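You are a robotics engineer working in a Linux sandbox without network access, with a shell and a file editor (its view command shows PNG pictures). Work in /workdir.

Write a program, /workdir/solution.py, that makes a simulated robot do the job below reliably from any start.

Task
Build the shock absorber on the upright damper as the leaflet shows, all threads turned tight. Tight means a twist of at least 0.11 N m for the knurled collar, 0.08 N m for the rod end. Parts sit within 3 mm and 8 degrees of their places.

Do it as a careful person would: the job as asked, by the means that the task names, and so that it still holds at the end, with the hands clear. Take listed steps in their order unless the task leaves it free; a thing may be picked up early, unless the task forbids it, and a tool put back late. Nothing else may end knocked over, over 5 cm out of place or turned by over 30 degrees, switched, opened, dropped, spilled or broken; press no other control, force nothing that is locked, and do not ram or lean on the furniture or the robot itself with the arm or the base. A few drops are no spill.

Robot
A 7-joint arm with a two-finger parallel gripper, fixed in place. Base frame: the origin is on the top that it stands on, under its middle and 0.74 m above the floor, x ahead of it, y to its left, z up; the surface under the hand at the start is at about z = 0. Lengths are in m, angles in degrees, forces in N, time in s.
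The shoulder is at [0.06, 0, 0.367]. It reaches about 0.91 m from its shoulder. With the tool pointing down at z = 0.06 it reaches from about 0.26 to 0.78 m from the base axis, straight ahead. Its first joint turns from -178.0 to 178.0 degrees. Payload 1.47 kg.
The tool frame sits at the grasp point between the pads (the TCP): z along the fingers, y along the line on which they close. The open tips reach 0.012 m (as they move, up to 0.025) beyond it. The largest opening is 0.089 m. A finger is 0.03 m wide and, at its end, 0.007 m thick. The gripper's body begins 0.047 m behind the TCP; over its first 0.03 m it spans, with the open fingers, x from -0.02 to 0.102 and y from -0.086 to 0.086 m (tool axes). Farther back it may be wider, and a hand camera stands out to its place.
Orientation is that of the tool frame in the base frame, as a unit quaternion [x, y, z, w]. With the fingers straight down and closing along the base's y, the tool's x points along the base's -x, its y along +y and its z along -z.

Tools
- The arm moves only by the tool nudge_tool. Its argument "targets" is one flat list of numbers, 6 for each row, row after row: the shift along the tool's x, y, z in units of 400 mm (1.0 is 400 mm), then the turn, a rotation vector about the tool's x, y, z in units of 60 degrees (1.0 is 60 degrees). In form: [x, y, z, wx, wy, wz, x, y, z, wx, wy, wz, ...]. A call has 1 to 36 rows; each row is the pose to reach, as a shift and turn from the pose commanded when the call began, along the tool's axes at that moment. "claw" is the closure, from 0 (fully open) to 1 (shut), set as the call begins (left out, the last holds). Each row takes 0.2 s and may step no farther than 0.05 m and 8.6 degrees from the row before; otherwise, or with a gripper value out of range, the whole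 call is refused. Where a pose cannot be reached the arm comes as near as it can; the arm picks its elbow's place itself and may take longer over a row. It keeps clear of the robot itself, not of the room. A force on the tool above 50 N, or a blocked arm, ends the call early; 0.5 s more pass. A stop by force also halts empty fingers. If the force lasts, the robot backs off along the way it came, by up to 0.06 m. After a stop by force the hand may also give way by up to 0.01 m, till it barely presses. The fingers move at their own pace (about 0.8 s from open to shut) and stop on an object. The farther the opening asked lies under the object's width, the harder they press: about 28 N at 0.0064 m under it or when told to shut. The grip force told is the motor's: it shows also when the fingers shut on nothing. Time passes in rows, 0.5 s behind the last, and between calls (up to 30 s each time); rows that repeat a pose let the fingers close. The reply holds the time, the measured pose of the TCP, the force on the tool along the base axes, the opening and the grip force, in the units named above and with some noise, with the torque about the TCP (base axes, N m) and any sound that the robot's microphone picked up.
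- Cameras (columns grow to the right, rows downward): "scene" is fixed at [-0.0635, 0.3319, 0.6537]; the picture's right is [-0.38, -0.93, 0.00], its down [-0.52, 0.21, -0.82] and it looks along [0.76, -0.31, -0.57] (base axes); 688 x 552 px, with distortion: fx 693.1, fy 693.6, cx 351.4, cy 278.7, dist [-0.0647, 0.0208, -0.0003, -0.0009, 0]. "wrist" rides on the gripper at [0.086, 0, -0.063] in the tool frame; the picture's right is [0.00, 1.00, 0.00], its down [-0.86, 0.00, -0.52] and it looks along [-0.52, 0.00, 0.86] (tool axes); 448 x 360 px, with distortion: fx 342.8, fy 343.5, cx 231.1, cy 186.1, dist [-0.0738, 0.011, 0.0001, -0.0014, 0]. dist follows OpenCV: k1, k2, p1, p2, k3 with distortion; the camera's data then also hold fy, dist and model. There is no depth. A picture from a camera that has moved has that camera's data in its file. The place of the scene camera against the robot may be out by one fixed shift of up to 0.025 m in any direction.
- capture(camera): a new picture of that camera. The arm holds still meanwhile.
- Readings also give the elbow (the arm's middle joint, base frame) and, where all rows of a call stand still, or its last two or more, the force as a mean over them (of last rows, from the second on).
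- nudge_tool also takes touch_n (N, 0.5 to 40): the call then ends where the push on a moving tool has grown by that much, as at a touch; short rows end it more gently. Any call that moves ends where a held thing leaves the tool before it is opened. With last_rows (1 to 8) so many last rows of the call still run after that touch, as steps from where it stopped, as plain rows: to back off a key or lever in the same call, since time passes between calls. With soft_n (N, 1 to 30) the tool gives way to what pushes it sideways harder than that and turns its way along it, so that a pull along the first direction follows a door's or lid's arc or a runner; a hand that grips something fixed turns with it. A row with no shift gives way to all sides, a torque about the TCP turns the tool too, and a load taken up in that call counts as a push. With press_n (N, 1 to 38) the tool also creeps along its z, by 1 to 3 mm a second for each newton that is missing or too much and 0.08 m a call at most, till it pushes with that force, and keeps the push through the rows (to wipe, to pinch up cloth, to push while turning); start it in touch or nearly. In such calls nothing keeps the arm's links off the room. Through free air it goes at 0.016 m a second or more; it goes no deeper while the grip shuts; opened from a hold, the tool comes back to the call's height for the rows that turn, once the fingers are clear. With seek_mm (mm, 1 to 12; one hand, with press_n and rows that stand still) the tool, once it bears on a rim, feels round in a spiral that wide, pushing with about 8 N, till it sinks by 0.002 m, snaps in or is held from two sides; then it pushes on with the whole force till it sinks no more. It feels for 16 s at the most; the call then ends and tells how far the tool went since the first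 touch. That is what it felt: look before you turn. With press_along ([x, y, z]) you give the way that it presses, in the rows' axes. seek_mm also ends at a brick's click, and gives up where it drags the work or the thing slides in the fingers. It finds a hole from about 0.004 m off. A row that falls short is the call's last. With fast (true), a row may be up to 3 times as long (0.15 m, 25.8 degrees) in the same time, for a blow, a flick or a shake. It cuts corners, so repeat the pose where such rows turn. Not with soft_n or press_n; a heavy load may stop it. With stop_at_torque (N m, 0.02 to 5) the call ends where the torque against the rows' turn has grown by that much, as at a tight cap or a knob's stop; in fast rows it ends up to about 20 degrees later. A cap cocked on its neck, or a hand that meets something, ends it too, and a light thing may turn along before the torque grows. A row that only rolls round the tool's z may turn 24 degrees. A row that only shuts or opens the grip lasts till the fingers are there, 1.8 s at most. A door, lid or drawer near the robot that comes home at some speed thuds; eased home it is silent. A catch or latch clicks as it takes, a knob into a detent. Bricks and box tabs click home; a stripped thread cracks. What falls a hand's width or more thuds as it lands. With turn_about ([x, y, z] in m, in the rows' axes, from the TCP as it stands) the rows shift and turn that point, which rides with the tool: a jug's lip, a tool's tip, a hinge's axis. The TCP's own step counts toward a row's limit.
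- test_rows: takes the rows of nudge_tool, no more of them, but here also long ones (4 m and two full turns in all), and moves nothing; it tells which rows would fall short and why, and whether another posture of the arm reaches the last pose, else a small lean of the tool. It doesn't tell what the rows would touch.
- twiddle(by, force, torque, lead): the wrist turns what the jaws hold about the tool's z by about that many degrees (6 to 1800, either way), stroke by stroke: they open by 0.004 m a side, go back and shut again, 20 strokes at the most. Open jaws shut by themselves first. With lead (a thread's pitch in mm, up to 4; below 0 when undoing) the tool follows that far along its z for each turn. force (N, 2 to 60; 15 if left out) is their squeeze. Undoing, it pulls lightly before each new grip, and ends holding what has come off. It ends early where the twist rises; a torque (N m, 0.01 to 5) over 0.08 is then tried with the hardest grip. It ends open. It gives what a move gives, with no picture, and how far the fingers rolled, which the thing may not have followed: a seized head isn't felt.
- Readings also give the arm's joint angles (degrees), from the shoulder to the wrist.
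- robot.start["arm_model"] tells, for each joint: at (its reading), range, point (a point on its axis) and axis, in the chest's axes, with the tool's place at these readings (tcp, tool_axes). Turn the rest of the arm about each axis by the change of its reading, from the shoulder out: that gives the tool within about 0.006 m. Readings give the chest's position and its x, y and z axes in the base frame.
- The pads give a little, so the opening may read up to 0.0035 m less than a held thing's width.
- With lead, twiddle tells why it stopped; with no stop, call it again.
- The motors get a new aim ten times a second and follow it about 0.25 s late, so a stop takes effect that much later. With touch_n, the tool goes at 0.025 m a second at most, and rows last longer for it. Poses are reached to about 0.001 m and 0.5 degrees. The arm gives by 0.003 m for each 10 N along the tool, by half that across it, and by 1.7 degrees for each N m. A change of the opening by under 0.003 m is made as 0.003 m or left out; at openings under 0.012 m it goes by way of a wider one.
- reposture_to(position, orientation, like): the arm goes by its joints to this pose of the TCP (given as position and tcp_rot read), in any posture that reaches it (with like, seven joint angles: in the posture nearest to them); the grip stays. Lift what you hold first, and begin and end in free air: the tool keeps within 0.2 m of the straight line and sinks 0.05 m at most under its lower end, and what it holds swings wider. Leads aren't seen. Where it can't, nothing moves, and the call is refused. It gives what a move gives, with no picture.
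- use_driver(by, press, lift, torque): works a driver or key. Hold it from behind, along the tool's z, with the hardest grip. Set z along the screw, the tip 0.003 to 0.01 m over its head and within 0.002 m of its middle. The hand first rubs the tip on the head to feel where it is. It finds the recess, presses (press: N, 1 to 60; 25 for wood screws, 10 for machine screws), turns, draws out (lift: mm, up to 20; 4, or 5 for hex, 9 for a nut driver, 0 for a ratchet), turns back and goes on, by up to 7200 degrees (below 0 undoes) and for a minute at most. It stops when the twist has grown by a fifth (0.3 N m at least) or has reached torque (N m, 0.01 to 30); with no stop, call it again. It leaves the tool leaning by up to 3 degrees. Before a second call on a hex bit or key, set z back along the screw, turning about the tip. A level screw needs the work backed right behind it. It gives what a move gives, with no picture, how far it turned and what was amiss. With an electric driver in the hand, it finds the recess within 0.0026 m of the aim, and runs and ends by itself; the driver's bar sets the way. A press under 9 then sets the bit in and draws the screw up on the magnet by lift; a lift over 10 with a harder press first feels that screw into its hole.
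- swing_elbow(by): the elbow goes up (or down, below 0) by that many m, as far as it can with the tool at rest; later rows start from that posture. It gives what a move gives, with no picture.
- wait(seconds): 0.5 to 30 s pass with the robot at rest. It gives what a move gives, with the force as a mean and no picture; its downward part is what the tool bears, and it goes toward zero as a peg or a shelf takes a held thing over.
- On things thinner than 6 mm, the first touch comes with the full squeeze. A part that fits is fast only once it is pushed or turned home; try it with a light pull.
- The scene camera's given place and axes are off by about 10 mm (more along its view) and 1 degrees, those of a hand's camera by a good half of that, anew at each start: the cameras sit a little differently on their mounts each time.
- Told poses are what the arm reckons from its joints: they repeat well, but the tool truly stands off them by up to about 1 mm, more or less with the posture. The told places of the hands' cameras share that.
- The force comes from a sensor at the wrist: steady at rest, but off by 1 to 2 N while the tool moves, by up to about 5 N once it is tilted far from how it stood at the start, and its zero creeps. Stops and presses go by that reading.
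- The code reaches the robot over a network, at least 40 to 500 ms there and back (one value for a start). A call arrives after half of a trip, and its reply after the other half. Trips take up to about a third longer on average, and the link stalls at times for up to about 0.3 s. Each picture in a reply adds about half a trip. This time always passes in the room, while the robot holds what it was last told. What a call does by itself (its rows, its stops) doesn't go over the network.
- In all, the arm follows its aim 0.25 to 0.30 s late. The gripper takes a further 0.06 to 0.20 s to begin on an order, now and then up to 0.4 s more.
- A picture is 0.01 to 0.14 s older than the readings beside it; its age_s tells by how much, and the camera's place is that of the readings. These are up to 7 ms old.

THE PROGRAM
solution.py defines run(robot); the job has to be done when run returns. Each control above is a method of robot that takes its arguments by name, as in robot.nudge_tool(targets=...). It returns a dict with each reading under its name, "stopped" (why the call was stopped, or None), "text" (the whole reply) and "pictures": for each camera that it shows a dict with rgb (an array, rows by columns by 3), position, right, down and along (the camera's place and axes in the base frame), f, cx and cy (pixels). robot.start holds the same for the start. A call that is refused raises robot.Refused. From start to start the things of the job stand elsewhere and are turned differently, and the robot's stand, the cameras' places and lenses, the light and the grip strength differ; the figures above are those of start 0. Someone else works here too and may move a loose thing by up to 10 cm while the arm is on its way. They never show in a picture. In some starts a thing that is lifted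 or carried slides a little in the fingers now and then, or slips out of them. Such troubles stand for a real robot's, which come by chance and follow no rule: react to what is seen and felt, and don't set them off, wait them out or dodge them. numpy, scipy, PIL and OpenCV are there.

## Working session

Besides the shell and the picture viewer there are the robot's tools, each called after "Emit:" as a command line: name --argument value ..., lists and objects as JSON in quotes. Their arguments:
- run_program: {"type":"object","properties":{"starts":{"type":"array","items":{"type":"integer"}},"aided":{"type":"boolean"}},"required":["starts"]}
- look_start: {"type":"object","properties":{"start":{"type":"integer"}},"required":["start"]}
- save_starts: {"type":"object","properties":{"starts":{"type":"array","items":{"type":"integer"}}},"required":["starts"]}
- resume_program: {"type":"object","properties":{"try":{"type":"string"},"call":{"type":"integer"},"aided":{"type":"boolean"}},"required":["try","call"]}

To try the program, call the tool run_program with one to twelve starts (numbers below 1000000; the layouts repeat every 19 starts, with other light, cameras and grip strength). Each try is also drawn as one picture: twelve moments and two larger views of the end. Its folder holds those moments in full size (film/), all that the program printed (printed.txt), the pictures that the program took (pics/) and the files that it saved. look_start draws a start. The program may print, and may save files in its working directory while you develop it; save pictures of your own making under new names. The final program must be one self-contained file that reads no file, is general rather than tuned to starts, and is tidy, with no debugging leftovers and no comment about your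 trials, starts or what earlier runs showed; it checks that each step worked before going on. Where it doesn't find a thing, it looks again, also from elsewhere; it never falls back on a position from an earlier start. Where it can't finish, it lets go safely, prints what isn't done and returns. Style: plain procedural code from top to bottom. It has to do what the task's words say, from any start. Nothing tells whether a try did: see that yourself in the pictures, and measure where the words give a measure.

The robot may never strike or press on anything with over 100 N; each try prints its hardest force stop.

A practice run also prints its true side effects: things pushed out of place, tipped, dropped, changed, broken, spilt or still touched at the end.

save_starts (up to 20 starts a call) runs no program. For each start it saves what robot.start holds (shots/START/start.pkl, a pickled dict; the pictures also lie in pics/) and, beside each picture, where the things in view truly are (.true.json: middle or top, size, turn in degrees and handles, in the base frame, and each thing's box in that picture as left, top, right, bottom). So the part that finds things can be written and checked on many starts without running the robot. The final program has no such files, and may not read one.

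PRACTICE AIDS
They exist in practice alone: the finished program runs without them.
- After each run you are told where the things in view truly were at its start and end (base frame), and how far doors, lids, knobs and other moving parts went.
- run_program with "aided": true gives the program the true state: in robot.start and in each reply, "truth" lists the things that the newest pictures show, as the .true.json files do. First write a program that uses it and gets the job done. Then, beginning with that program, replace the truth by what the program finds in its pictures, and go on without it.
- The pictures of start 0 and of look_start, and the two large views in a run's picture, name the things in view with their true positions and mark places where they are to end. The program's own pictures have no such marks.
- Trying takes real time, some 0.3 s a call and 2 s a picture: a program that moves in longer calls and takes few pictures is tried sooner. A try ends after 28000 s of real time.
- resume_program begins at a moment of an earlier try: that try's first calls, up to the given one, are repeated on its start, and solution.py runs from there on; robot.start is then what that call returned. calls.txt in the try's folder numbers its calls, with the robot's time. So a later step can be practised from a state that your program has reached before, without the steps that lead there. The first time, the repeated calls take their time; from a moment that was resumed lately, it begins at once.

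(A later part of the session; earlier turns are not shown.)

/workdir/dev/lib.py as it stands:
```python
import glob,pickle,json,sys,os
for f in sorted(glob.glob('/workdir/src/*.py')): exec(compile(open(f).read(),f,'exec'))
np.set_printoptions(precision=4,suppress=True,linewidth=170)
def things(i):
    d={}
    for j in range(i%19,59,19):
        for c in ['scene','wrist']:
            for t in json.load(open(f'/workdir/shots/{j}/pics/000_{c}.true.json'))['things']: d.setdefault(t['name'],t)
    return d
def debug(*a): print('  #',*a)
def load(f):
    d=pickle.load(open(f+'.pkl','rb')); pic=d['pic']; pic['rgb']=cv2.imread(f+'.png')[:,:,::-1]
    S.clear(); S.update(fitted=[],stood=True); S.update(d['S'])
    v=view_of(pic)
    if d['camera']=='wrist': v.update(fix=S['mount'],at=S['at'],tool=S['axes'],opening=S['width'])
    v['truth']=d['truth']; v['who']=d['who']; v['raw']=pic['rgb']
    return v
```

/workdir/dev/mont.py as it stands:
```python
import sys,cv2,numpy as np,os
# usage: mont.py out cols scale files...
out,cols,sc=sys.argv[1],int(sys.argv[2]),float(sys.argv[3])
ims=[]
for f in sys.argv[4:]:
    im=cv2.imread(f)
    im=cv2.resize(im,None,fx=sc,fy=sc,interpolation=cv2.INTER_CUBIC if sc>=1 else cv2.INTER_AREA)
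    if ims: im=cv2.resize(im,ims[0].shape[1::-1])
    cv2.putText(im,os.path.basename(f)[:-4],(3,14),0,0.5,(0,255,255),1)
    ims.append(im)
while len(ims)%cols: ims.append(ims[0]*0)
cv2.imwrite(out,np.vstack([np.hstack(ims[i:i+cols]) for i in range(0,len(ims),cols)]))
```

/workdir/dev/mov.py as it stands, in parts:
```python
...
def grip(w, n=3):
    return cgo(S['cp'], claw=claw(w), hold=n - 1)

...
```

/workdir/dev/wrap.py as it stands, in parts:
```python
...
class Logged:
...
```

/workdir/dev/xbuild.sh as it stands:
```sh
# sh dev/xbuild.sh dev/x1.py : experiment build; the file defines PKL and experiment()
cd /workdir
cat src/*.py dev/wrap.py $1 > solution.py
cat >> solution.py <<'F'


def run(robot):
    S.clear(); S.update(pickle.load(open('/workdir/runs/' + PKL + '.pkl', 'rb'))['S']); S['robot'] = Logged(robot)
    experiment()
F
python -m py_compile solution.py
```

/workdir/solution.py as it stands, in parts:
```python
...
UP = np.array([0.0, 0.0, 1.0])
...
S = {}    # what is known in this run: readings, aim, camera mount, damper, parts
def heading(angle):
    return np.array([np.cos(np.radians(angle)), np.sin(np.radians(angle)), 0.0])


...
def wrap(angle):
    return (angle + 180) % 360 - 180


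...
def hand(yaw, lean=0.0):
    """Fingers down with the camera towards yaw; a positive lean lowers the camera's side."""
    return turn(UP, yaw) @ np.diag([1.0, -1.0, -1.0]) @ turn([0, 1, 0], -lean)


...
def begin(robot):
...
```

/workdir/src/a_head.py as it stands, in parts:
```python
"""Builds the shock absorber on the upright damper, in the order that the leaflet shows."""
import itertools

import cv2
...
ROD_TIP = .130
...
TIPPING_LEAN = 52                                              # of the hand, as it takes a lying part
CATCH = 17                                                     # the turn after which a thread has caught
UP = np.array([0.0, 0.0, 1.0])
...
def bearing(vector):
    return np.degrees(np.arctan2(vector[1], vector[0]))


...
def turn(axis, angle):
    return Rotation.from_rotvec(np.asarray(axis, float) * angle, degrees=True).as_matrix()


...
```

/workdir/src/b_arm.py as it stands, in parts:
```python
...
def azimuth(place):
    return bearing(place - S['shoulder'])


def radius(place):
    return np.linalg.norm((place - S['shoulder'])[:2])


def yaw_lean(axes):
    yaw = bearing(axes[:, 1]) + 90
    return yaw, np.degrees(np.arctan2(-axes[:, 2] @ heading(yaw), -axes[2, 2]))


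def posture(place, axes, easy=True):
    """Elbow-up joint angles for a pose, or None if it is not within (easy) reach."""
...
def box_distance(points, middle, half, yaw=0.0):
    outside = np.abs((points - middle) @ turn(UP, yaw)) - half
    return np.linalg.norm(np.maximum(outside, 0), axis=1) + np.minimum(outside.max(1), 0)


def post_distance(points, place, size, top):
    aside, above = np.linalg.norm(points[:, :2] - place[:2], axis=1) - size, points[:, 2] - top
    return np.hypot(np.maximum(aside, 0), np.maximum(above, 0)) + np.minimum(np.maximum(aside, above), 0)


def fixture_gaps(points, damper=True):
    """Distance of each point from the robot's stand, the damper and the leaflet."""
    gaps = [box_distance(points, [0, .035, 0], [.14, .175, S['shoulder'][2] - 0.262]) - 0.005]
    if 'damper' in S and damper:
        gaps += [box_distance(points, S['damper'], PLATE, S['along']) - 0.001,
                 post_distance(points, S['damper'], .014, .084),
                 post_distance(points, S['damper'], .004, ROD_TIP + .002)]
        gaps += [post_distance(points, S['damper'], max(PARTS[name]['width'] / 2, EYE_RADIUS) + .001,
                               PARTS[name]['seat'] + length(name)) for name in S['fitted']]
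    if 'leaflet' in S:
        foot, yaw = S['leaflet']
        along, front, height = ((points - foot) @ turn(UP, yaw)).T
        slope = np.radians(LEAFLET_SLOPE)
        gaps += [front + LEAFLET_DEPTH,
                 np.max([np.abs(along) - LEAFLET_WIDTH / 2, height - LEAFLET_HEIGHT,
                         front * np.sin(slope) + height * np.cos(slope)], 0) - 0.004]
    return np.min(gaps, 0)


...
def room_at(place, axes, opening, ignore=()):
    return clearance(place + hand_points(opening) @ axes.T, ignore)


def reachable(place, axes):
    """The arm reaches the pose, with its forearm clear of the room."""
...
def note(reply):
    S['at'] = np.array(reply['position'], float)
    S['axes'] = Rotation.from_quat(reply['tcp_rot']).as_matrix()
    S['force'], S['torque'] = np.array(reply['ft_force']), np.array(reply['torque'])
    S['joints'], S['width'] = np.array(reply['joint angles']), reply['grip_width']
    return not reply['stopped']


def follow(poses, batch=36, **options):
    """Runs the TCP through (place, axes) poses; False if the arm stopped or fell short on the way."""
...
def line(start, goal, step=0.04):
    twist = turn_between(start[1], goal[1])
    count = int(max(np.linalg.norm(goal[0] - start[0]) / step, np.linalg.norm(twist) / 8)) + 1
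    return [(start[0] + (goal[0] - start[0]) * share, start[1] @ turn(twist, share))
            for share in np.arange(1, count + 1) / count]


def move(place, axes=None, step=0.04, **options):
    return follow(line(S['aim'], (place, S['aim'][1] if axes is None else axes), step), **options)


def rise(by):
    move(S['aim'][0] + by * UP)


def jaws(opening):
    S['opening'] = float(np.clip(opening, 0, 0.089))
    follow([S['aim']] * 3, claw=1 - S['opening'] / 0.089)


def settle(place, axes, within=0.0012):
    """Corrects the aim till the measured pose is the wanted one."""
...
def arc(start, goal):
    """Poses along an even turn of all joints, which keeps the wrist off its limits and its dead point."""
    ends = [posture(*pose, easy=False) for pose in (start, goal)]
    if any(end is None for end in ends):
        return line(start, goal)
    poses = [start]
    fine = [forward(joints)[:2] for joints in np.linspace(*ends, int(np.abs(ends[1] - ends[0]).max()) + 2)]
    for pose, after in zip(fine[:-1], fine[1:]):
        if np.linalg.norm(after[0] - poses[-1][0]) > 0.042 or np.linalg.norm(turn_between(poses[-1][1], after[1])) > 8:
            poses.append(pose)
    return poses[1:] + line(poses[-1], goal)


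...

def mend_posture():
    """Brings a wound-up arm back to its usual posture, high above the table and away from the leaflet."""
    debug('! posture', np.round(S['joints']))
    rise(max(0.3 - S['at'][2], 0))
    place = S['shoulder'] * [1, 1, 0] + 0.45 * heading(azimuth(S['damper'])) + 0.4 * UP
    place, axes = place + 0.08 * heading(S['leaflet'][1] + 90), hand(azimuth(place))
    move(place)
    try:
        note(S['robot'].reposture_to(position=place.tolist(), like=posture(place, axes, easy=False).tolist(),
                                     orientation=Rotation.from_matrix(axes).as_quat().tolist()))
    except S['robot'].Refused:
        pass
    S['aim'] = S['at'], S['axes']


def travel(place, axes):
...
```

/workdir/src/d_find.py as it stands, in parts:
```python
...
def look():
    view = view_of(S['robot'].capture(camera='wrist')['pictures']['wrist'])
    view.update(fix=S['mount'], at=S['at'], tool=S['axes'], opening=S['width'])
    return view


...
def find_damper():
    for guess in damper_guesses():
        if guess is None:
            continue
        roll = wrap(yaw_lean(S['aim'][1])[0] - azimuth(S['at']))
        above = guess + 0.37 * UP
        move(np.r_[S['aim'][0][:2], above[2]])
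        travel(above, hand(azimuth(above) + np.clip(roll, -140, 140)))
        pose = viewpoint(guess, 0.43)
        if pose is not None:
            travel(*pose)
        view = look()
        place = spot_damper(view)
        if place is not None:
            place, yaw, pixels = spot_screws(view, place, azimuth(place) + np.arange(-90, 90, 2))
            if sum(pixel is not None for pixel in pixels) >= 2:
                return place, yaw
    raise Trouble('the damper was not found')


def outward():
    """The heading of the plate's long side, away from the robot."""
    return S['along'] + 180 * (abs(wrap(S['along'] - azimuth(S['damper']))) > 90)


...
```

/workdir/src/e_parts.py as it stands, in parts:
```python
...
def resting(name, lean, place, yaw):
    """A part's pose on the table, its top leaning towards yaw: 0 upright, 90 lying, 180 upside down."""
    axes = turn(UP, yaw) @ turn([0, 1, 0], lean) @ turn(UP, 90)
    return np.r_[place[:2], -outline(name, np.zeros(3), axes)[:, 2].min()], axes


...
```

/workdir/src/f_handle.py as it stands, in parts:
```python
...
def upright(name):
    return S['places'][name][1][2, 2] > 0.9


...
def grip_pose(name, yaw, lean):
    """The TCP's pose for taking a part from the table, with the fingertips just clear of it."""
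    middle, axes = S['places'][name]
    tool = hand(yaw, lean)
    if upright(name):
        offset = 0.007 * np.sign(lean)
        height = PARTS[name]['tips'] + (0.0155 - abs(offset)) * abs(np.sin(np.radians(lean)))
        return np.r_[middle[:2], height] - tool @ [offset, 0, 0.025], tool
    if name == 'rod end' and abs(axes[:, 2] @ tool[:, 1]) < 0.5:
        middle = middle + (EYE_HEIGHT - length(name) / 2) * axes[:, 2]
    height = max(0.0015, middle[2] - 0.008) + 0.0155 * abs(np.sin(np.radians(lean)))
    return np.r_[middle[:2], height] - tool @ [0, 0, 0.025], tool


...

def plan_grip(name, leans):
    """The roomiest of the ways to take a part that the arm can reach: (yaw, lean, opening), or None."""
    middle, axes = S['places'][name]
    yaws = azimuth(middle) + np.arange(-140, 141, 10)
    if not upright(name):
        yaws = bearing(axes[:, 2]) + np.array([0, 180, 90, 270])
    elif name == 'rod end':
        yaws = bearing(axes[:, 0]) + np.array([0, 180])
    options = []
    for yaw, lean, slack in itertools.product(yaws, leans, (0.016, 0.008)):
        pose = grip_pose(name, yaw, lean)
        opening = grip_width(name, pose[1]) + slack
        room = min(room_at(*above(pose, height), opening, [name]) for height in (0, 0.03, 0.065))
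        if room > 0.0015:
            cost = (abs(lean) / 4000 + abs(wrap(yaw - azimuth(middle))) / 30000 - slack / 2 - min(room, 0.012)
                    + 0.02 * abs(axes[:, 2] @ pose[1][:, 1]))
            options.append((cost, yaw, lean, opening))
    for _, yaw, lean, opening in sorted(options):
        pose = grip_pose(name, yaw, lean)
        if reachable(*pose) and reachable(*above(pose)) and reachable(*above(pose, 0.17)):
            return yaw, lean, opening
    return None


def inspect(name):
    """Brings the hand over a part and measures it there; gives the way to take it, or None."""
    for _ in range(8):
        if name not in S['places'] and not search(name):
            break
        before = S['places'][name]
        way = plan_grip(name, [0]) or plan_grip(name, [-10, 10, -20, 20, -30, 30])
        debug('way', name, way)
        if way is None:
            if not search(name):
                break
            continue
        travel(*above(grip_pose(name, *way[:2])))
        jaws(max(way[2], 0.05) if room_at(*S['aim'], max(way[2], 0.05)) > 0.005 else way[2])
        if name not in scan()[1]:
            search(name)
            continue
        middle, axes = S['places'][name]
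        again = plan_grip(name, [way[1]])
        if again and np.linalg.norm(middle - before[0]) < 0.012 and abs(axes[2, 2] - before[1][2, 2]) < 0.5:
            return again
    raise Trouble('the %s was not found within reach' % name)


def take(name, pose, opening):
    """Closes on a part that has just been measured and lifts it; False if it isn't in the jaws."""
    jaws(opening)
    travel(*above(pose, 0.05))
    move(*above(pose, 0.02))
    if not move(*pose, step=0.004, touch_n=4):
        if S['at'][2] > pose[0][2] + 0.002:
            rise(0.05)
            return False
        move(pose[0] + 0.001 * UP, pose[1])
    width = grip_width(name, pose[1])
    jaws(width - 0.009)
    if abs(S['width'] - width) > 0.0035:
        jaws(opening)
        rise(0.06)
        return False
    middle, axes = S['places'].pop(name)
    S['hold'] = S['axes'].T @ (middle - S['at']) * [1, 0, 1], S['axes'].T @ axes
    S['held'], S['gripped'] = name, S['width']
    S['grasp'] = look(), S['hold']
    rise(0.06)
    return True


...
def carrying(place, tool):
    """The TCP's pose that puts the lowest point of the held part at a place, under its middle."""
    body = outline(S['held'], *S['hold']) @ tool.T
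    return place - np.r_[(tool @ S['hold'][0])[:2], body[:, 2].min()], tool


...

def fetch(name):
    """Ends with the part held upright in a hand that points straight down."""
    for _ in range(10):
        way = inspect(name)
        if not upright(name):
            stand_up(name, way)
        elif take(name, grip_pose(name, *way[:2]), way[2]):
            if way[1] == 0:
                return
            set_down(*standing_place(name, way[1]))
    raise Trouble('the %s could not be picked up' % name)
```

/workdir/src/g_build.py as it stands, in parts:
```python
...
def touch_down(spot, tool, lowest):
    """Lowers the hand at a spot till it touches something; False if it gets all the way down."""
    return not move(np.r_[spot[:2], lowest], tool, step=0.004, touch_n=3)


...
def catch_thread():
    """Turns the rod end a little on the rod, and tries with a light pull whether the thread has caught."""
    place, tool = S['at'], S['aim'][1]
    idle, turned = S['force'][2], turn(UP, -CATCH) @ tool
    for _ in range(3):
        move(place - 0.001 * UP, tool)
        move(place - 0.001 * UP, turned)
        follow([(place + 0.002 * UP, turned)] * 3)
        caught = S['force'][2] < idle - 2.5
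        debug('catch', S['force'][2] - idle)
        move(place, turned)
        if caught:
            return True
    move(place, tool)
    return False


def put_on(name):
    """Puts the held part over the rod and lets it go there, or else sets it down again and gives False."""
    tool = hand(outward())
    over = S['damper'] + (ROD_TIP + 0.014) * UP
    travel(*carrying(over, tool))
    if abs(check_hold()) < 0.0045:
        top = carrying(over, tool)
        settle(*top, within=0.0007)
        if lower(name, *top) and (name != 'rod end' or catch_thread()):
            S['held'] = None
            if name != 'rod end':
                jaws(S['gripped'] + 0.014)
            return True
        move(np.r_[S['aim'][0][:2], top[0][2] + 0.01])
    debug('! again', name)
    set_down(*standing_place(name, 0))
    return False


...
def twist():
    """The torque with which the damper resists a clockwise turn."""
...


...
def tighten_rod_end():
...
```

```bash
cd /workdir
python - <<'E'
import re
def sub(f,a,b):
    s=open(f).read(); assert s.count(a)==1,(f,a,s.count(a)); open(f,'w').write(s.replace(a,b))
sub('src/b_arm.py',"""    gaps = [box_distance(points, [0, .035, 0], [.14, .175, S['shoulder'][2] - 0.262]) - 0.005]
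""","""    gaps = [box_distance(points, [0, .038, .0925], [.140, .173, .015]) - 0.002,
            post_distance(points, np.zeros(2), .11, .08), post_distance(points, S['shoulder'], .09, .45)]
""")
sub('src/b_arm.py',"""        return line(start, goal)
    poses = [start]
""","""        return line(start, goal)
    ends[0][6] = S['joints'][6] + wrap(ends[0][6] - S['joints'][6])
    poses = [start]
""")
sub('src/d_find.py',"""        roll = wrap(yaw_lean(S['aim'][1])[0] - azimuth(S['at']))
        above = guess + 0.37 * UP
        move(np.r_[S['aim'][0][:2], above[2]])
        travel(above, hand(azimuth(above) + np.clip(roll, -140, 140)))
""","""        roll = wrap(yaw_lean(S['aim'][1])[0] - azimuth(S['at']) + S['joints'][6]) - S['joints'][6]
        over = S['shoulder'] * [1, 1, 0] + 0.33 * heading(azimuth(guess)) + 0.37 * UP
        move(np.r_[S['aim'][0][:2], over[2]])
        travel(over, hand(azimuth(over) + np.clip(roll, -140, 140)))
        travel(over, hand(azimuth(over)))
        if abs(S['joints'][2]) > 20:
            note(S['robot'].swing_elbow(by=0.3))
""")
E
cat > dev/x2.py <<'E'


def run(robot):
    robot = Logged(robot)
    begin(robot)
    print(find_damper())
E
cat src/*.py dev/wrap.py dev/x2.py > solution.py; python dev/mont.py w/m.png 2 1 shots/13/pics/000_scene.png shots/16/pics/000_scene.png
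```

```text
(no output)
```

Emit:
run_program --starts '[7,13,16,17]' --aided true

```text
start 7: the program ran to its end; ended at 10 s after 5 calls; force stops 0; side effects: none; picture: runs/031_start7/film.png
truly, at the start (base frame, m): short spring middle [0.318, 0.342, 0.011], turned 7.0 degrees; spring divider middle [0.315, 0.428, 0.005], turned 163.0 degrees; bump stop middle [0.427, 0.582, 0.007], turned -169.0 degrees; long spring middle [0.395, 0.55, 0.024], turned -111.0 degrees; spring cup middle [0.475, 0.477, 0.006], turned -2.0 degrees; knurled collar middle [0.385, 0.464, 0.005], turned 47.0 degrees; rod end middle [0.455, 0.533, 0.006], turned 93.0 degrees; leaflet middle [0.494, 0.247, 0.133], turned -140.0 degrees
truly, at the end (base frame, m): short spring middle [0.318, 0.342, 0.011], turned 7.0 degrees; spring divider middle [0.315, 0.428, 0.005], turned 163.0 degrees; bump stop middle [0.427, 0.582, 0.007], turned -169.0 degrees; long spring middle [0.395, 0.55, 0.024], turned -111.0 degrees; spring cup middle [0.475, 0.477, 0.006], turned -2.0 degrees; knurled collar middle [0.385, 0.464, 0.005], turned 47.0 degrees; rod end middle [0.455, 0.533, 0.006], turned 93.0 degrees; leaflet middle [0.494, 0.247, 0.133], turned -140.0 degrees
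(array([0.4142, 0.3945, 0.    ]), np.float64(46.312641965186124))

start 13: the program ran to its end; ended at 10 s after 5 calls; force stops 0; side effects: none; picture: runs/031_start13/film.png
truly, at the start (base frame, m): short spring middle [0.509, 0.407, 0.011], turned 145.0 degrees; spring divider middle [0.316, 0.334, 0.005], turned 127.0 degrees; bump stop middle [0.418, 0.385, 0.007], turned -103.0 degrees; long spring middle [0.224, 0.336, 0.024], turned 6.0 degrees; spring cup middle [0.481, 0.454, 0.006], turned -133.0 degrees; knurled collar middle [0.277, 0.261, 0.005], turned -116.0 degrees; rod end middle [0.345, 0.421, 0.006], turned -107.0 degrees; leaflet middle [0.508, 0.121, 0.133], turned -135.0 degrees
truly, at the end (base frame, m): short spring middle [0.509, 0.407, 0.011], turned 145.0 degrees; spring divider middle [0.316, 0.334, 0.005], turned 127.0 degrees; bump stop middle [0.418, 0.385, 0.007], turned -103.0 degrees; long spring middle [0.224, 0.336, 0.024], turned 6.0 degrees; spring cup middle [0.481, 0.454, 0.006], turned -133.0 degrees; knurled collar middle [0.277, 0.261, 0.005], turned -116.0 degrees; rod end middle [0.345, 0.421, 0.006], turned -107.0 degrees; leaflet middle [0.508, 0.121, 0.133], turned -135.0 degrees
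(array([0.3796, 0.2773, 0.    ]), np.float64(44.8431503921187))

start 16: the program ran to its end; ended at 10 s after 6 calls; force stops 0; side effects: none; picture: runs/031_start16/film.png
truly, at the start (base frame, m): short spring middle [0.549, 0.007, 0.011], turned 93.0 degrees; spring divider middle [0.44, 0.07, 0.005], turned 37.0 degrees; bump stop middle [0.608, 0.016, 0.007], turned 126.0 degrees; long spring middle [0.392, 0.016, 0.024], turned -169.0 degrees; spring cup middle [0.616, 0.067, 0.006], turned 57.0 degrees; knurled collar middle [0.31, 0.067, 0.005], turned 4.0 degrees; rod end middle [0.429, 0.161, 0.006], turned 176.0 degrees; leaflet middle [0.366, -0.179, 0.133], turned 180.0 degrees
truly, at the end (base frame, m): short spring middle [0.549, 0.007, 0.011], turned 93.0 degrees; spring divider middle [0.44, 0.07, 0.005], turned 37.0 degrees; bump stop middle [0.608, 0.016, 0.007], turned 126.0 degrees; long spring middle [0.392, 0.016, 0.024], turned -169.0 degrees; spring cup middle [0.616, 0.067, 0.006], turned 57.0 degrees; knurled collar middle [0.31, 0.067, 0.005], turned 4.0 degrees; rod end middle [0.429, 0.161, 0.006], turned 176.0 degrees; leaflet middle [0.366, -0.179, 0.133], turned 180.0 degrees
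(array([ 0.4696, -0.0239,  0.    ]), np.float64(-1.287970865974874))

start 17: the program ran to its end; ended at 14 s after 7 calls; force stops 0; side effects: none; picture: runs/031_start17/film.png
truly, at the start (base frame, m): short spring middle [0.431, 0.414, 0.011], turned 75.0 degrees; spring divider middle [0.356, 0.241, 0.005], turned -135.0 degrees; bump stop middle [0.599, 0.316, 0.007], turned -125.0 degrees; long spring middle [0.349, 0.415, 0.024], turned -153.0 degrees; spring cup middle [0.503, 0.487, 0.006], turned 42.0 degrees; knurled collar middle [0.272, 0.226, 0.005], turned -53.0 degrees; rod end middle [0.563, 0.423, 0.006], turned 130.0 degrees; leaflet middle [0.429, 0.107, 0.133], turned -130.0 degrees
truly, at the end (base frame, m): short spring middle [0.431, 0.414, 0.011], turned 75.0 degrees; spring divider middle [0.356, 0.241, 0.005], turned -135.0 degrees; bump stop middle [0.599, 0.316, 0.007], turned -125.0 degrees; long spring middle [0.349, 0.415, 0.024], turned -153.0 degrees; spring cup middle [0.503, 0.487, 0.006], turned 42.0 degrees; knurled collar middle [0.272, 0.226, 0.005], turned -53.0 degrees; rod end middle [0.563, 0.423, 0.006], turned 130.0 degrees; leaflet middle [0.429, 0.107, 0.133], turned -130.0 degrees
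(array([0.417 , 0.3259, 0.    ]), np.float64(44.36524989231229))
```

```bash
cd /workdir; for s in 7 13 16 17; do echo == $s; grep -E '^c[0-9]+ t' runs/031_start$s/log.txt | sed -E 's/ e \[.*j \[/ j [/' | cut -c1-170; done
```

```text
== 7
c1 t1 nud 1 move<find_damper  p [394.6  37.7 370. ] yl 180.0 0.0 j [  68  -45  -47  134  -31   82 -144]  
c2 t3 nud 7 travel<find_damper  p [277.4 247.9 369.5] yl 188.8 -0.1 j [  85  -34  -29  136  -16   75 -124]  
c3 t7 nud 18 travel<find_damper  p [278.4 247.7 369.9] yl 48.7 -0.2 j [ 55 -29  -5 137  -2  72   2]  
c4 t10 nud 7 travel<find_damper  p [446.5 438.7 329.8] yl 48.6 -14.9 j [ 53  12  -5 107   2  47  -1]  
== 13
c1 t1 nud 2 move<find_damper  p [443.9 -11.5 369.6] yl 180.1 -0.1 j [  74  -43  -58  126  -36   82 -150]  
c2 t3 nud 8 travel<find_damper  p [309.6 214.5 369.3] yl 180.3 -0.0 j [  86  -37  -36  136  -21   77 -119]  
c3 t8 nud 20 travel<find_damper  p [309.3 214.8 370.4] yl 40.7 0.1 j [ 54 -30 -11 137  -6  72   6]  
c4 t10 nud 4 travel<find_damper  p [405.5 296.6 329.8] yl 40.9 -14.8 j [ 54 -13 -13 135  -4  43   3]  
== 16
c1 t1 nud 2 move<find_damper  p [ 450.5 -105.7  370.2] yl 180.1 0.0 j [-104  -52   63  121   45   89  126]  
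c2 t3 nud 5 travel<find_damper  p [389.6  -7.7 370.3] yl 218.9 0.2 j [-77 -59  51 133  42  92  98]  
c3 t7 nud 18 travel<find_damper  p [389.6  -7.7 369.8] yl -1.0 0.1 j [-44 -36  34 136  20  76 -20]  
c4 t8 swi 0 find_damper {'by': 0.3} p [389.7  -7.8 370. ] yl -1.3 0.1 j [-24 -31  19 137  10  73 -10]  
c5 t10 nud 3 travel<find_damper  p [492.9 -10.2 330.3] yl -1.3 -14.8 j [-25 -18  22 138  10  44  -8]  
== 17
c1 t1 nud 1 move<find_damper  p [458.5 167.  369.7] yl 180.0 0.0 j [ 101  -27  -66  118  -26   75 -136]  
c2 t3 nud 5 travel<find_damper  p [311.1 213.6 370. ] yl 180.5 0.0 j [  92  -40  -40  136  -25   78 -116]  
c3 t8 nud 20 travel<find_damper  p [310.7 214.  369.8] yl 40.2 -0.0 j [ 60 -30 -16 137  -8  73   8]  
c4 t10 nud 5 travel<find_damper  p [455.8 339.4 330.8] yl 40.5 -15.1 j [ 61   0 -20 122   0  44   0]  
c5 t12 nud 1 move<settle<travel<find_damper  p [458.5 339.3 329.6] yl 40.5 -15.0 j [ 60   0 -20 121   0  44   0]  
c6 t13 nud 1 move<settle<travel<find_damper  p [456.9 339.3 329.4] yl 40.5 -15.2 j [ 61   0 -20 122   0  44   0]  
```

```bash
cd /workdir; cat dev/plan.py; python - <<'E'
def sub(f,a,b):
    s=open(f).read(); assert s.count(a)==1,(f,a,s.count(a)); open(f,'w').write(s.replace(a,b))
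sub('src/d_find.py',"""        if abs(S['joints'][2]) > 20:
            note(S['robot'].swing_elbow(by=0.3))
""","""        raise_elbow()
""")
sub('src/b_arm.py',"""def mend_posture():""","""def raise_elbow():
    if abs(S['joints'][2]) > 25:
        with contextlib.suppress(S['robot'].Refused):
            note(S['robot'].swing_elbow(by=0.3))


def mend_posture():""")
sub('src/b_arm.py',"""    try:
        note(S['robot'].reposture_to(position=place.tolist(), like=posture(place, axes, easy=False).tolist(),
                                     orientation=Rotation.from_matrix(axes).as_quat().tolist()))
    except S['robot'].Refused:
        pass
""","""    with contextlib.suppress(S['robot'].Refused):
        note(S['robot'].reposture_to(position=place.tolist(), like=posture(place, axes, easy=False).tolist(),
                                     orientation=Rotation.from_matrix(axes).as_quat().tolist()))
""")
sub('src/a_head.py',"import itertools\n","import contextlib\nimport itertools\n")
sub('src/g_build.py',"""        try:
            fetch(name)
""","""        try:
            raise_elbow()
            fetch(name)
""")
sub('src/f_handle.py',"offset = 0.007 * np.sign(lean)","offset = np.interp(abs(lean), [20, 45], [0.007, 0.0135]) * np.sign(lean)")
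sub('src/f_handle.py',"plan_grip(name, [0]) or plan_grip(name, [-10, 10, -20, 20, -30, 30])","plan_grip(name, [0]) or plan_grip(name, [-10, 10, -20, 20]) or plan_grip(name, [-30, 30, -40, -50])")
E
cat > dev/t8.py <<'E'
exec(open('dev/lib.py').read())
v=load('runs/030_start12/034'); S['places']={}
for name,lean0 in (('rod end',94),('knurled collar',0),('long spring',0)):
  for x,y in [(.056,-.149),(.0,-.16),(.1,-.165),(.056,-.18),(.16,-.12),(.16,0),(.18,0),(.2,0),(.25,-.05),(.2,-.78),(.25,-.82)]:
    out=[]
    for yaw in (0,30,60) if lean0 else (0,):
        S['places']={name:resting(name,lean0,np.array([x,y]),yaw)}
        w=plan_grip(name,[0]) or plan_grip(name,[-10,10,-20,20]) or plan_grip(name,[-30,30,-40,-50])
        out.append(w and (int(wrap(w[0]-azimuth(np.array([x,y,0])))),w[1]))
    print(name[:4],x,y,'r %.2f'%radius(np.array([x,y,0])),out)
E
time python dev/t8.py
```

```text
# offline check of the rod end planning over all layouts with random places
exec(open('dev/lib.py').read())
import time
rng=np.random.default_rng(int(sys.argv[1]) if len(sys.argv)>1 else 0)
runs={}
for d in sorted(glob.glob('runs/01[89]_*')+glob.glob('runs/02[0-9]_*')):
    runs[int(d.split('start')[1])%19]=d
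def fake_take(name,pose,opening):
    middle,axes=S['places'].pop(name)
    S['hold']=pose[1].T@(middle-pose[0]),pose[1].T@axes; S['held']=name
    steps.append('take(l%d)'%round(yaw_lean(pose[1])[1])); return True
def fake_down(place,tool):
    pose=carrying(place,tool); name=S['held']
    ok=reachable(*pose)
    steps.append('down(l%d,r%.2f,room%d%s)'%(round(yaw_lean(tool)[1]),radius(place),1000*room_at(*pose,0.035),'' if ok else ' UNREACH'))
    S['places'][name]=pose[0]+pose[1]@S['hold'][0],pose[1]@S['hold'][1]; S['held']=None
take,set_down=fake_take,fake_down
def inspect(name):
    way=plan_grip(name,[0]) or plan_grip(name,[-10,10,-20,20,-30,30])
    if way is None: raise Trouble('no way')
    return way
bad=0;n=0
for k,d in sorted(runs.items()):
    fs=[f for f in sorted(glob.glob(d+'/*.pkl')) if 'leaflet' in pickle.load(open(f,'rb'))['S']]
    if not fs: continue
    for rep in range(int(sys.argv[2]) if len(sys.argv)>2 else 3):
        load(fs[0][:-4]); S['fitted']=list(PARTS)[:6]; S['held']=None
        c=np.array(things(k)['rod end']['centre'])
        S['places']={}
        while True:
            p=c+(rng.uniform(0,0.1)*heading(rng.uniform(0,360)) if rep else 0)
            if clearance(p[None])>0.03 or not rep: break
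        S['places']={'rod end':resting('rod end',94,p,rng.uniform(0,360))}
        steps=[];t=time.time();n+=1
        try: fetch('rod end')
        except Trouble as e: steps.append('FAIL '+str(e)); bad+=1
        if 'FAIL' in steps[-1] or len(steps)>5 or 'UNREACH' in ''.join(steps) or time.time()-t>8: print(k,rep,'r%.2f'%radius(p),'%.1fs'%(time.time()-t),' '.join(steps))
print(n,bad)
rod  0.056 -0.149 r 0.15 [None, None, None]
rod  0.0 -0.16 r 0.17 [(20, 20), None, None]
rod  0.1 -0.165 r 0.17 [(-13, 20), (16, 20), None]
rod  0.056 -0.18 r 0.18 [(1, 20), (31, 20), (-28, 20)]
rod  0.16 -0.12 r 0.16 [(50, 30), None, None]
rod  0.16 0 r 0.10 [None, None, None]
rod  0.18 0 r 0.12 [(0, 30), (30, 30), None]
rod  0.2 0 r 0.14 [(0, 30), (30, 30), (-30, 30)]
rod  0.25 -0.05 r 0.20 [(14, 20), (44, 20), (-15, 20)]
rod  0.2 -0.78 r 0.79 [(-10, -20), (19, -20), (-40, -30)]
rod  0.25 -0.82 r 0.84 [(-13, -40), (16, -40), None]
knur 0.056 -0.149 r 0.15 [None]
knur 0.0 -0.16 r 0.17 [(20, 20)]
knur 0.1 -0.165 r 0.17 [(-10, 20)]
knur 0.056 -0.18 r 0.18 [(0, 20)]
knur 0.16 -0.12 r 0.16 [(40, 30)]
knur 0.16 0 r 0.10 [None]
knur 0.18 0 r 0.12 [None]
knur 0.2 0 r 0.14 [(0, 30)]
knur 0.25 -0.05 r 0.20 [(0, 20)]
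knur 0.2 -0.78 r 0.79 [(0, -20)]
knur 0.25 -0.82 r 0.84 [(0, -40)]
long 0.056 -0.149 r 0.15 [None]
long 0.0 -0.16 r 0.17 [(20, 30)]
long 0.1 -0.165 r 0.17 [(-10, 30)]
long 0.056 -0.18 r 0.18 [(0, 20)]
long 0.16 -0.12 r 0.16 [None]
long 0.16 0 r 0.10 [None]
long 0.18 0 r 0.12 [None]
long 0.2 0 r 0.14 [(0, 30)]
long 0.25 -0.05 r 0.20 [(0, 20)]
long 0.2 -0.78 r 0.79 [(0, -20)]
long 0.25 -0.82 r 0.84 [(0, -40)]
real	1m34.573s
user	1m34.244s
sys	0m0.107s
```

```bash
cd /workdir; cat > dev/sub.py <<'E'
def sub(f,a,b):
    f='/workdir/src/'+f; s=open(f).read(); assert s.count(a)==1,(f,a,s.count(a)); open(f,'w').write(s.replace(a,b))
E
python - <<'E'
exec(open('dev/sub.py').read())
sub('f_handle.py','''def plan_grip(name, leans):
    """The roomiest of the ways to take a part that the arm can reach: (yaw, lean, opening), or None."""
    middle, axes = S['places'][name]
    yaws = azimuth(middle) + np.arange(-140, 141, 10)
    if not upright(name):
        yaws = bearing(axes[:, 2]) + np.array([0, 180, 90, 270])
''','''def before(pose, distance=0.065):
    """A pose on the way to a grip. With its camera lowered, the hand comes along its fingers."""
    place, tool = pose
    return place + distance * (-tool[:, 2] if tool[2, 0] < -0.1 else UP), tool


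def plan_grip(name, leans, skews=(0,)):
    """The roomiest of the ways to take a part that the arm can reach: (yaw, lean, opening), or None."""
    middle, axes = S['places'][name]
    yaws = azimuth(middle) + np.arange(-140, 141, 10)
    if not upright(name):
        yaws = bearing(axes[:, 2]) + np.add.outer([0, 180, 90, 270], skews).ravel()
''')
sub('f_handle.py',"room = min(room_at(*above(pose, height), opening, [name]) for height in (0, 0.03, 0.065))","room = min(room_at(*before(pose, distance), opening, [name]) for distance in (0, 0.03, 0.065))")
sub('f_handle.py',"if reachable(*pose) and reachable(*above(pose)) and reachable(*above(pose, 0.17)):","if reachable(*pose) and reachable(*before(pose)) and reachable(*above(before(pose), 0.1)):")
sub('f_handle.py','''        before = S['places'][name]
        way = plan_grip(name, [0]) or plan_grip(name, [-10, 10, -20, 20]) or plan_grip(name, [-30, 30, -40, -50])
''','''        expected = S['places'][name]
        way = (plan_grip(name, [0]) or plan_grip(name, [-10, 10, -20, 20]) or plan_grip(name, [-30, 30, -40, 40])
               or plan_grip(name, [0, -20, 20, -40, 40], SKEWS))
''')
sub('f_handle.py',"travel(*above(grip_pose(name, *way[:2])))","travel(*before(grip_pose(name, *way[:2])))")
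sub('f_handle.py','''        again = plan_grip(name, [way[1]])
        if again and np.linalg.norm(middle - before[0]) < 0.012 and abs(axes[2, 2] - before[1][2, 2]) < 0.5:''','''        again = plan_grip(name, [way[1]]) or plan_grip(name, [way[1]], SKEWS)
        if again and np.linalg.norm(middle - expected[0]) < 0.012 and abs(axes[2, 2] - expected[1][2, 2]) < 0.5:''')
sub('f_handle.py','''    travel(*above(pose, 0.05))
    move(*above(pose, 0.02))
    if not move(*pose, step=0.004, touch_n=4):
        if S['at'][2] > pose[0][2] + 0.002:
            rise(0.05)
            return False''','''    travel(*before(pose, 0.05))
    move(*before(pose, 0.02))
    if not move(*pose, step=0.004, touch_n=4):
        if S['at'][2] > pose[0][2] + 0.002:
            move(*before(pose))
            return False''')
sub('f_handle.py','''        jaws(opening)
        rise(0.06)
        return False''','''        jaws(opening)
        move(*before(pose))
        return False''')
sub('f_handle.py','''    S['grasp'] = look(), S['hold']
    rise(0.06)''','''    S['grasp'] = look(), S['hold']
    move(*before(pose))''')
sub('a_head.py',"CATCH = 17 ","SKEWS = (-30, -15, 15, 30)                                     # of the jaws against a lying part, at a pinch\nCATCH = 17 ")
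E
python - <<'E'
s=open('/workdir/dev/t8.py').read()
s=s.replace("plan_grip(name,[-30,30,-40,-50])","plan_grip(name,[-30,30,-40,40]) or plan_grip(name,[0,-20,20,-40,40],SKEWS)").replace("(.056,-.18),","").replace("(.2,0),(.25,-.05),(.2,-.78),","")
open('/workdir/dev/t8.py','w').write(s)
E
time python dev/t8.py
```

```text
rod  0.056 -0.149 r 0.15 [(1, 20), (31, 40), (-28, 40)]
rod  0.0 -0.16 r 0.17 [(20, 20), (50, 40), (-9, 30)]
rod  0.1 -0.165 r 0.17 [(-13, 20), (16, 20), (-43, 40)]
rod  0.16 -0.12 r 0.16 [(50, 20), (-9, 20), (20, 20)]
rod  0.16 0 r 0.10 [(0, 30), (0, 40), (0, 40)]
rod  0.18 0 r 0.12 [(0, 30), (30, 30), (60, 40)]
rod  0.25 -0.82 r 0.84 [(-13, -40), (16, -40), (-13, -40)]
knur 0.056 -0.149 r 0.15 [(0, 20)]
knur 0.0 -0.16 r 0.17 [(20, 20)]
knur 0.1 -0.165 r 0.17 [(0, 20)]
knur 0.16 -0.12 r 0.16 [(40, 20)]
knur 0.16 0 r 0.10 [None]
knur 0.18 0 r 0.12 [(0, 30)]
knur 0.25 -0.82 r 0.84 [(0, -40)]
long 0.056 -0.149 r 0.15 [(0, 40)]
long 0.0 -0.16 r 0.17 [(20, 20)]
long 0.1 -0.165 r 0.17 [(-10, 20)]
long 0.16 -0.12 r 0.16 [(50, 30)]
long 0.16 0 r 0.10 [None]
long 0.18 0 r 0.12 [(0, 30)]
long 0.25 -0.82 r 0.84 [(0, -40)]
real	1m12.382s
user	1m11.975s
sys	0m0.141s
```

```bash
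cd /workdir; grep "PIC" runs/030_start15/log.txt | tail -2 | cut -c1-120; python - <<'E'
exec(open('dev/sub.py').read())
sub('g_build.py','''    """Turns the rod end a little on the rod, and tries with a light pull whether the thread has caught."""
    place, tool = S['at'], S['aim'][1]
    idle, turned = S['force'][2], turn(UP, -CATCH) @ tool
    for _ in range(3):
        move(place - 0.001 * UP, tool)
        move(place - 0.001 * UP, turned)
''','''    """Turns the rod end back till it sits, then a little forward, and pulls to try whether it has caught."""
    place, idle = S['at'], S['force'][2]
    tool, turned = hand(outward() + 2), hand(outward() - CATCH)
    for _ in range(3):
        for axes in (turned, tool, turned):
            move(place - 0.0015 * UP, axes)
''')
sub('g_build.py',"""    tool = hand(outward())
    over = S['damper'] + (ROD_TIP""","""    tool = hand(outward() - CATCH * (name == 'rod end'))
    over = S['damper'] + (ROD_TIP""")
E
cat dev/x1.py | head -20
```

```text
c315 PIC 041 wrist look<take<fetch<fit TRUE in hand [ 1.3  0.3 22.5] tilt 1 yaw -120.0
c318 PIC 042 wrist look<check_hold<put_on<fit TRUE in hand [ 1.2  0.  22.7] tilt 1 yaw -45.0
PKL='027_start3/045'
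def experiment():
    top=S['aim']; y=outward()
    move(top[0]-0.018*UP,step=0.004,touch_n=3); p=S['at']; idle=S['force']; out=[]
    for a in (14,16,18,20,22,24,26,28):
        move(p-0.001*UP,hand(y)); y0=yaw_lean(S['axes'])[0]
        move(p-0.001*UP,hand(y-a))
        follow([(p+0.0015*UP,hand(y-a))]*3); out.append('%d(%.1f): %.1f'%(a,y0-yaw_lean(S['axes'])[0],S['force'][2]-idle[2]))
        move(p,hand(y-a)); move(p,hand(y)); move(p+0.005*UP)
    print(*out)
```

```bash
cd /workdir; cat > dev/x1.py <<'E'
PKL='030_start15/042'
def experiment():
    print(put_on('rod end'))
    tighten_rod_end()
E
sh dev/xbuild.sh dev/x1.py
```

```text
(no output)
```

Emit:
resume_program --try "runs/030_start15" --call 318 --aided true

```text
start 15: the program ran to its end; ended at 890 s after 89 calls; force stops 0; side effects: none; picture: runs/032_start15/film.png
truly, at the start (base frame, m): short spring middle [0.611, -0.468, 0.011], turned 16.0 degrees; spring divider middle [0.356, -0.254, 0.005], turned 118.0 degrees; bump stop middle [0.391, -0.181, 0.007], turned -51.0 degrees; long spring middle [0.382, -0.445, 0.024], turned -30.0 degrees; spring cup middle [0.467, -0.256, 0.006], turned -143.0 degrees; knurled collar middle [0.239, -0.247, 0.005], turned 54.0 degrees; rod end middle [0.163, -0.196, 0.006], turned -58.0 degrees
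truly, at the end (base frame, m): short spring middle [0.314, -0.343, 0.052], turned 9.0 degrees; spring divider middle [0.315, -0.343, 0.065], turned 123.0 degrees; bump stop middle [0.315, -0.343, 0.088], turned -67.0 degrees; long spring middle [0.314, -0.343, 0.09], turned -21.0 degrees; spring cup middle [0.315, -0.343, 0.116], turned -149.0 degrees; knurled collar middle [0.315, -0.343, 0.037], turned 88.0 degrees; rod end middle [0.315, -0.343, 0.138], turned -50.0 degrees; leaflet middle [0.144, -0.48, 0.133], turned 138.0 degrees
True
```

```bash
cd /workdir; f=runs/032_start15/log.txt; grep -E "# (catch|depth)" $f;  grep -E "catch_thread|lower" $f | sed -E 's/nud.*put_on\S* +//; s/ j \[.*//' | cut -c1-150; grep "# twist" $f | cut -c10-| tr '\n' '|'; grep -E "sweep" $f | sed -E 's/nud.*tighten_rod_end\S* +//; s/ j \[.*//' | cut -c1-150 | head -8
```

```text
  # depth rod end 0.13
  # depth rod end 0.128 [-1.7 -0. ] True
  # catch -1.4
  # catch -6.2
c6 t656 p [ 310.8 -345.3  180.7] yl -62.1 0.0 e [ 0.3 -0.2 -0.6] F [-0.2, 0.0, 0.1] T [-0.03, -0.04, 0.01] w 0.01
c7 t658 {'touch_n': 3} p [ 310.4 -345.4  167.3] yl -62.0 0.0 e [-0.1 -0.3  6.3] F [-0.6, 0.0, 1.1] T [-0.03, -0.05, 0.01] w 0.01
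c8 t659 p [ 310.2 -345.2  171.8] yl -62.0 0.0 e [-0.2  0.2 -0.5] F [-0.3, -0.1, -0.5] T [-0.02, -0.05, 0.02] w 0.01
c9 t660 p [ 314.2 -342.6  172. ] yl -62.1 -0.1 e [-0.3  0.4 -0.3] F [-0.4, -0.1, -0.2] T [-0.02, -0.07, 0.01] w 0.01
c10 t661 {'touch_n': 3} p [ 313.7 -341.5  165.3] yl -62.0 -0.1 e [-0.8  1.5  4.3] F [-1.2, 0.8, 1.0] T [-0.04, -0.09, 0.01] w 0.01
c11 t662 p [ 313.8 -341.6  165.2] yl -62.0 0.2 e [ 0.1 -0.1  1.4] F [-2.5, 3.0, 4.2] T [0.1, -0.07, 0.04] w 0.01
c12 t664 p [ 314.2 -342.6  165.3] yl -43.9 -0.0 e [ 0.5 -1.1  1.5] F [-0.2, 2.2, 3.0] T [0.1, -0.04, -0.43] w 0.0136
c13 t665 p [ 314.4 -342.9  165.1] yl -62.0 -0.2 e [ 0.7 -1.4  1.3] F [-0.5, -2.2, 2.9] T [-0.02, -0.07, 0.02] w 0.01
c14 t667 p [ 314.5 -342.8  166.8] yl -61.8 -0.2 e [ 0.8 -1.3 -0.5] F [0.6, -2.8, -0.4] T [-0.1, -0.09, 0.01] w 0.01
c15 t668 p [ 314.5 -342.9  165.4] yl -61.8 -0.1 e [ 0.8 -1.4  0.1] F [-0.1, -1.4, 0.2] T [-0.04, -0.08, 0.01] w 0.01
c16 t669 p [ 314.6 -342.9  165.2] yl -61.8 -0.1 e [ 0.9 -1.4  1.4] F [-0.7, -0.2, 2.5] T [0.0, -0.03, 0.01] w 0.01
c17 t671 p [ 314.7 -343.2  165.2] yl -42.8 0.1 e [ 1.  -1.7  1.4] F [-1.1, 0.0, 3.3] T [-0.04, -0.08, 0.01] w 0.01
c18 t672 p [ 314.7 -343.2  165.2] yl -61.8 -0.2 e [ 1.  -1.7  1.4] F [-0.9, -0.8, 3.9] T [-0.07, 0.0, 0.02] w 0.01
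c19 t674 p [ 314.5 -343.1  165.2] yl -61.8 -0.3 e [ 0.8 -1.6 -2.1] F [2.9, -4.5, -5.2] T [-0.18, -0.07, 0.02] w 0.01
c20 t675 p [ 314.6 -343.1  165.2] yl -61.8 -0.3 e [ 0.9 -1.6 -0.1] F [1.2, -2.8, 0.0] T [-0.13, -0.04, 0.01] w 0.01
 0.011 turned 73 yaw -90| 0.0 turned 253 yaw -90| 0.01 turned 433 yaw -90| 0.0 turned 613 yaw -90| 0.01 turned 793 yaw -90| 0.01 turned 973 yaw -90| 0.001 turned 1153 yaw -90| 0.021 turned 1333 yaw -90| 0.01 turned 1513 yaw -90| 0.01 turned 1693 yaw -90| 0.0 turned 1873 yaw -90| 0.0 turned 2053 yaw -90| -0.05 turned 2138 yaw 5| 0.09 turned 2140 yaw 3| 0.09 turned 2142 yaw 1| 0.11 turned 2144 yaw -1| 0.1 turned 2146 yaw -3| 0.1 turned 2148 yaw -5| 0.15 turned 2150 yaw -7|c22 t681 {'stop_at_torque': 0.068} p [ 314.3 -343.1  165. ] yl 225.2 0.4 e [ 0.6 -1.6 -0.1] F [0.8, -2.7, -0.8] T [-0.09, -0.12, 0.02] w 0.01
c24 t686 p [ 314.6 -342.8  165.4] yl 45.6 -0.4 e [ 0.9 -1.3  0.3] F [-0.3, -0.2, 0.5] T [0.02, -0.05, 0.02] w 0.0344
c26 t696 {'stop_at_torque': 0.068} p [ 314.4 -342.9  164.6] yl 247.3 0.1 e [ 0.7 -1.4 -0.2] F [-0.1, -0.4, 0.1] T [0.02, -0.05, 0.03] w 0.01
c27 t698 {'stop_at_torque': 0.068} p [ 314.4 -342.9  164.6] yl 225.2 0.1 e [ 0.7 -1.4 -0.1] F [-0.3, 0.1, 0.3] T [-0.02, -0.07, 0.02] w 0.01
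c29 t703 p [ 314.3 -342.9  164.9] yl 45.5 -0.4 e [ 0.6 -1.4  0.2] F [0.1, -0.2, 0.0] T [0.0, 0.01, 0.02] w 0.0344
c31 t713 {'stop_at_torque': 0.068} p [ 314.5 -342.8  164.2] yl 247.3 0.1 e [ 0.8 -1.3 -0.2] F [-0.1, 0.4, 0.1] T [-0.07, -0.02, 0.03] w 0.01
c32 t715 {'stop_at_torque': 0.068} p [ 314.5 -342.9  164.2] yl 225.3 0.3 e [ 0.8 -1.4 -0.1] F [-0.8, 0.7, 2.0] T [-0.05, 0.02, 0.03] w 0.01
c34 t720 p [ 314.1 -343.   164.9] yl 45.5 -0.4 e [ 0.4 -1.5  0.6] F [-0.3, -0.1, 0.4] T [-0.02, -0.04, 0.02] w 0.0344
```

```bash
cd /workdir; cat > dev/x1.py <<'E'
PKL='030_start15/042'
def experiment():
    y=outward(); tool=hand(y)
    top=carrying(S['damper']+(ROD_TIP+0.014)*UP,tool); settle(*top,within=0.0007)
    for rep,(dx,dy,press) in enumerate([(0,0,.0015),(0,0,.0005),(.001,0,.0015),(0,.0012,.0015),(0,0,.0)]):
        move(top[0]+tool@[dx,dy,0],tool); idle=S['force']; t0=twist()
        touch_down(S['aim'][0],tool,0.158); p=S['at']; out=['rep%d'%rep,np.round((p-top[0])*1000,1)]
        follow([(p-press*UP,tool)]*3); out+=[np.round(S['force']-idle,1),'z%.1f'%(S['at'][2]*1000)]
        for a in range(2,20,2):
            follow([(p-press*UP,hand(y+a))]*3); out.append('%d:%.2f'%(a,twist()-t0))
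            if twist()-t0<-0.15: break
        out.append('z%.1f'%(S['at'][2]*1000))
        move(p,hand(y+a-2)); follow([(p+0.003*UP,hand(y+a-2))]*3); out.append('pull %.1f'%(S['force']-idle)[2])
        move(top[0])
        print(*out)
E
sh dev/xbuild.sh dev/x1.py
```

```text
(no output)
```

Emit:
resume_program --try "runs/030_start15" --call 318 --aided true

```text
start 15: the program ran to its end; ended at 731 s after 56 calls; force stops 1, the hardest at 50 N; side effects: shock end is still touched; picture: runs/033_start15/film.png
truly, at the start (base frame, m): short spring middle [0.611, -0.468, 0.011], turned 16.0 degrees; spring divider middle [0.356, -0.254, 0.005], turned 118.0 degrees; bump stop middle [0.391, -0.181, 0.007], turned -51.0 degrees; long spring middle [0.382, -0.445, 0.024], turned -30.0 degrees; spring cup middle [0.467, -0.256, 0.006], turned -143.0 degrees; knurled collar middle [0.239, -0.247, 0.005], turned 54.0 degrees; rod end middle [0.163, -0.196, 0.006], turned -58.0 degrees
truly, at the end (base frame, m): short spring middle [0.314, -0.343, 0.052], turned 9.0 degrees; spring divider middle [0.315, -0.343, 0.065], turned 123.0 degrees; bump stop middle [0.315, -0.343, 0.088], turned -67.0 degrees; long spring middle [0.314, -0.343, 0.09], turned -21.0 degrees; spring cup middle [0.315, -0.343, 0.116], turned -149.0 degrees; knurled collar middle [0.315, -0.343, 0.037], turned 88.0 degrees; rod end middle [0.315, -0.345, 0.155], turned -45.0 degrees; leaflet middle [0.144, -0.48, 0.133], turned 138.0 degrees
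rep0 [ -0.9   1.1 -16.4] [-1.9  3.   4. ] z165.0 2:-0.01 4:-0.17 z165.1 pull 0.0
rep1 [ -0.3  -1.7 -14. ] [0.1 0.3 0.8] z167.5 2:0.02 4:0.01 6:-0.00 8:-0.00 10:-0.23 z167.9 pull -0.2
rep2 [ 0.9 -0.8 -9.8] [-1.1  1.   4.9] z171.6 2:-0.00 4:-0.00 6:-0.00 8:-0.00 10:0.00 12:0.00 14:0.01 16:0.00 18:-0.00 z171.3 pull 0.2
rep3 [ -0.7   0.4 -12.1] [0.5 3.7 0.7] z169.4 2:-0.00 4:-0.00 6:-0.00 8:0.01 10:0.01 12:0.01 14:-0.00 16:-0.00 18:-0.00 z169.3 pull 0.2
rep4 [ -0.5   0.4 -12. ] [-2.3  4.9  3.1] z169.5 2:-0.18 z169.5 pull 0.0
```

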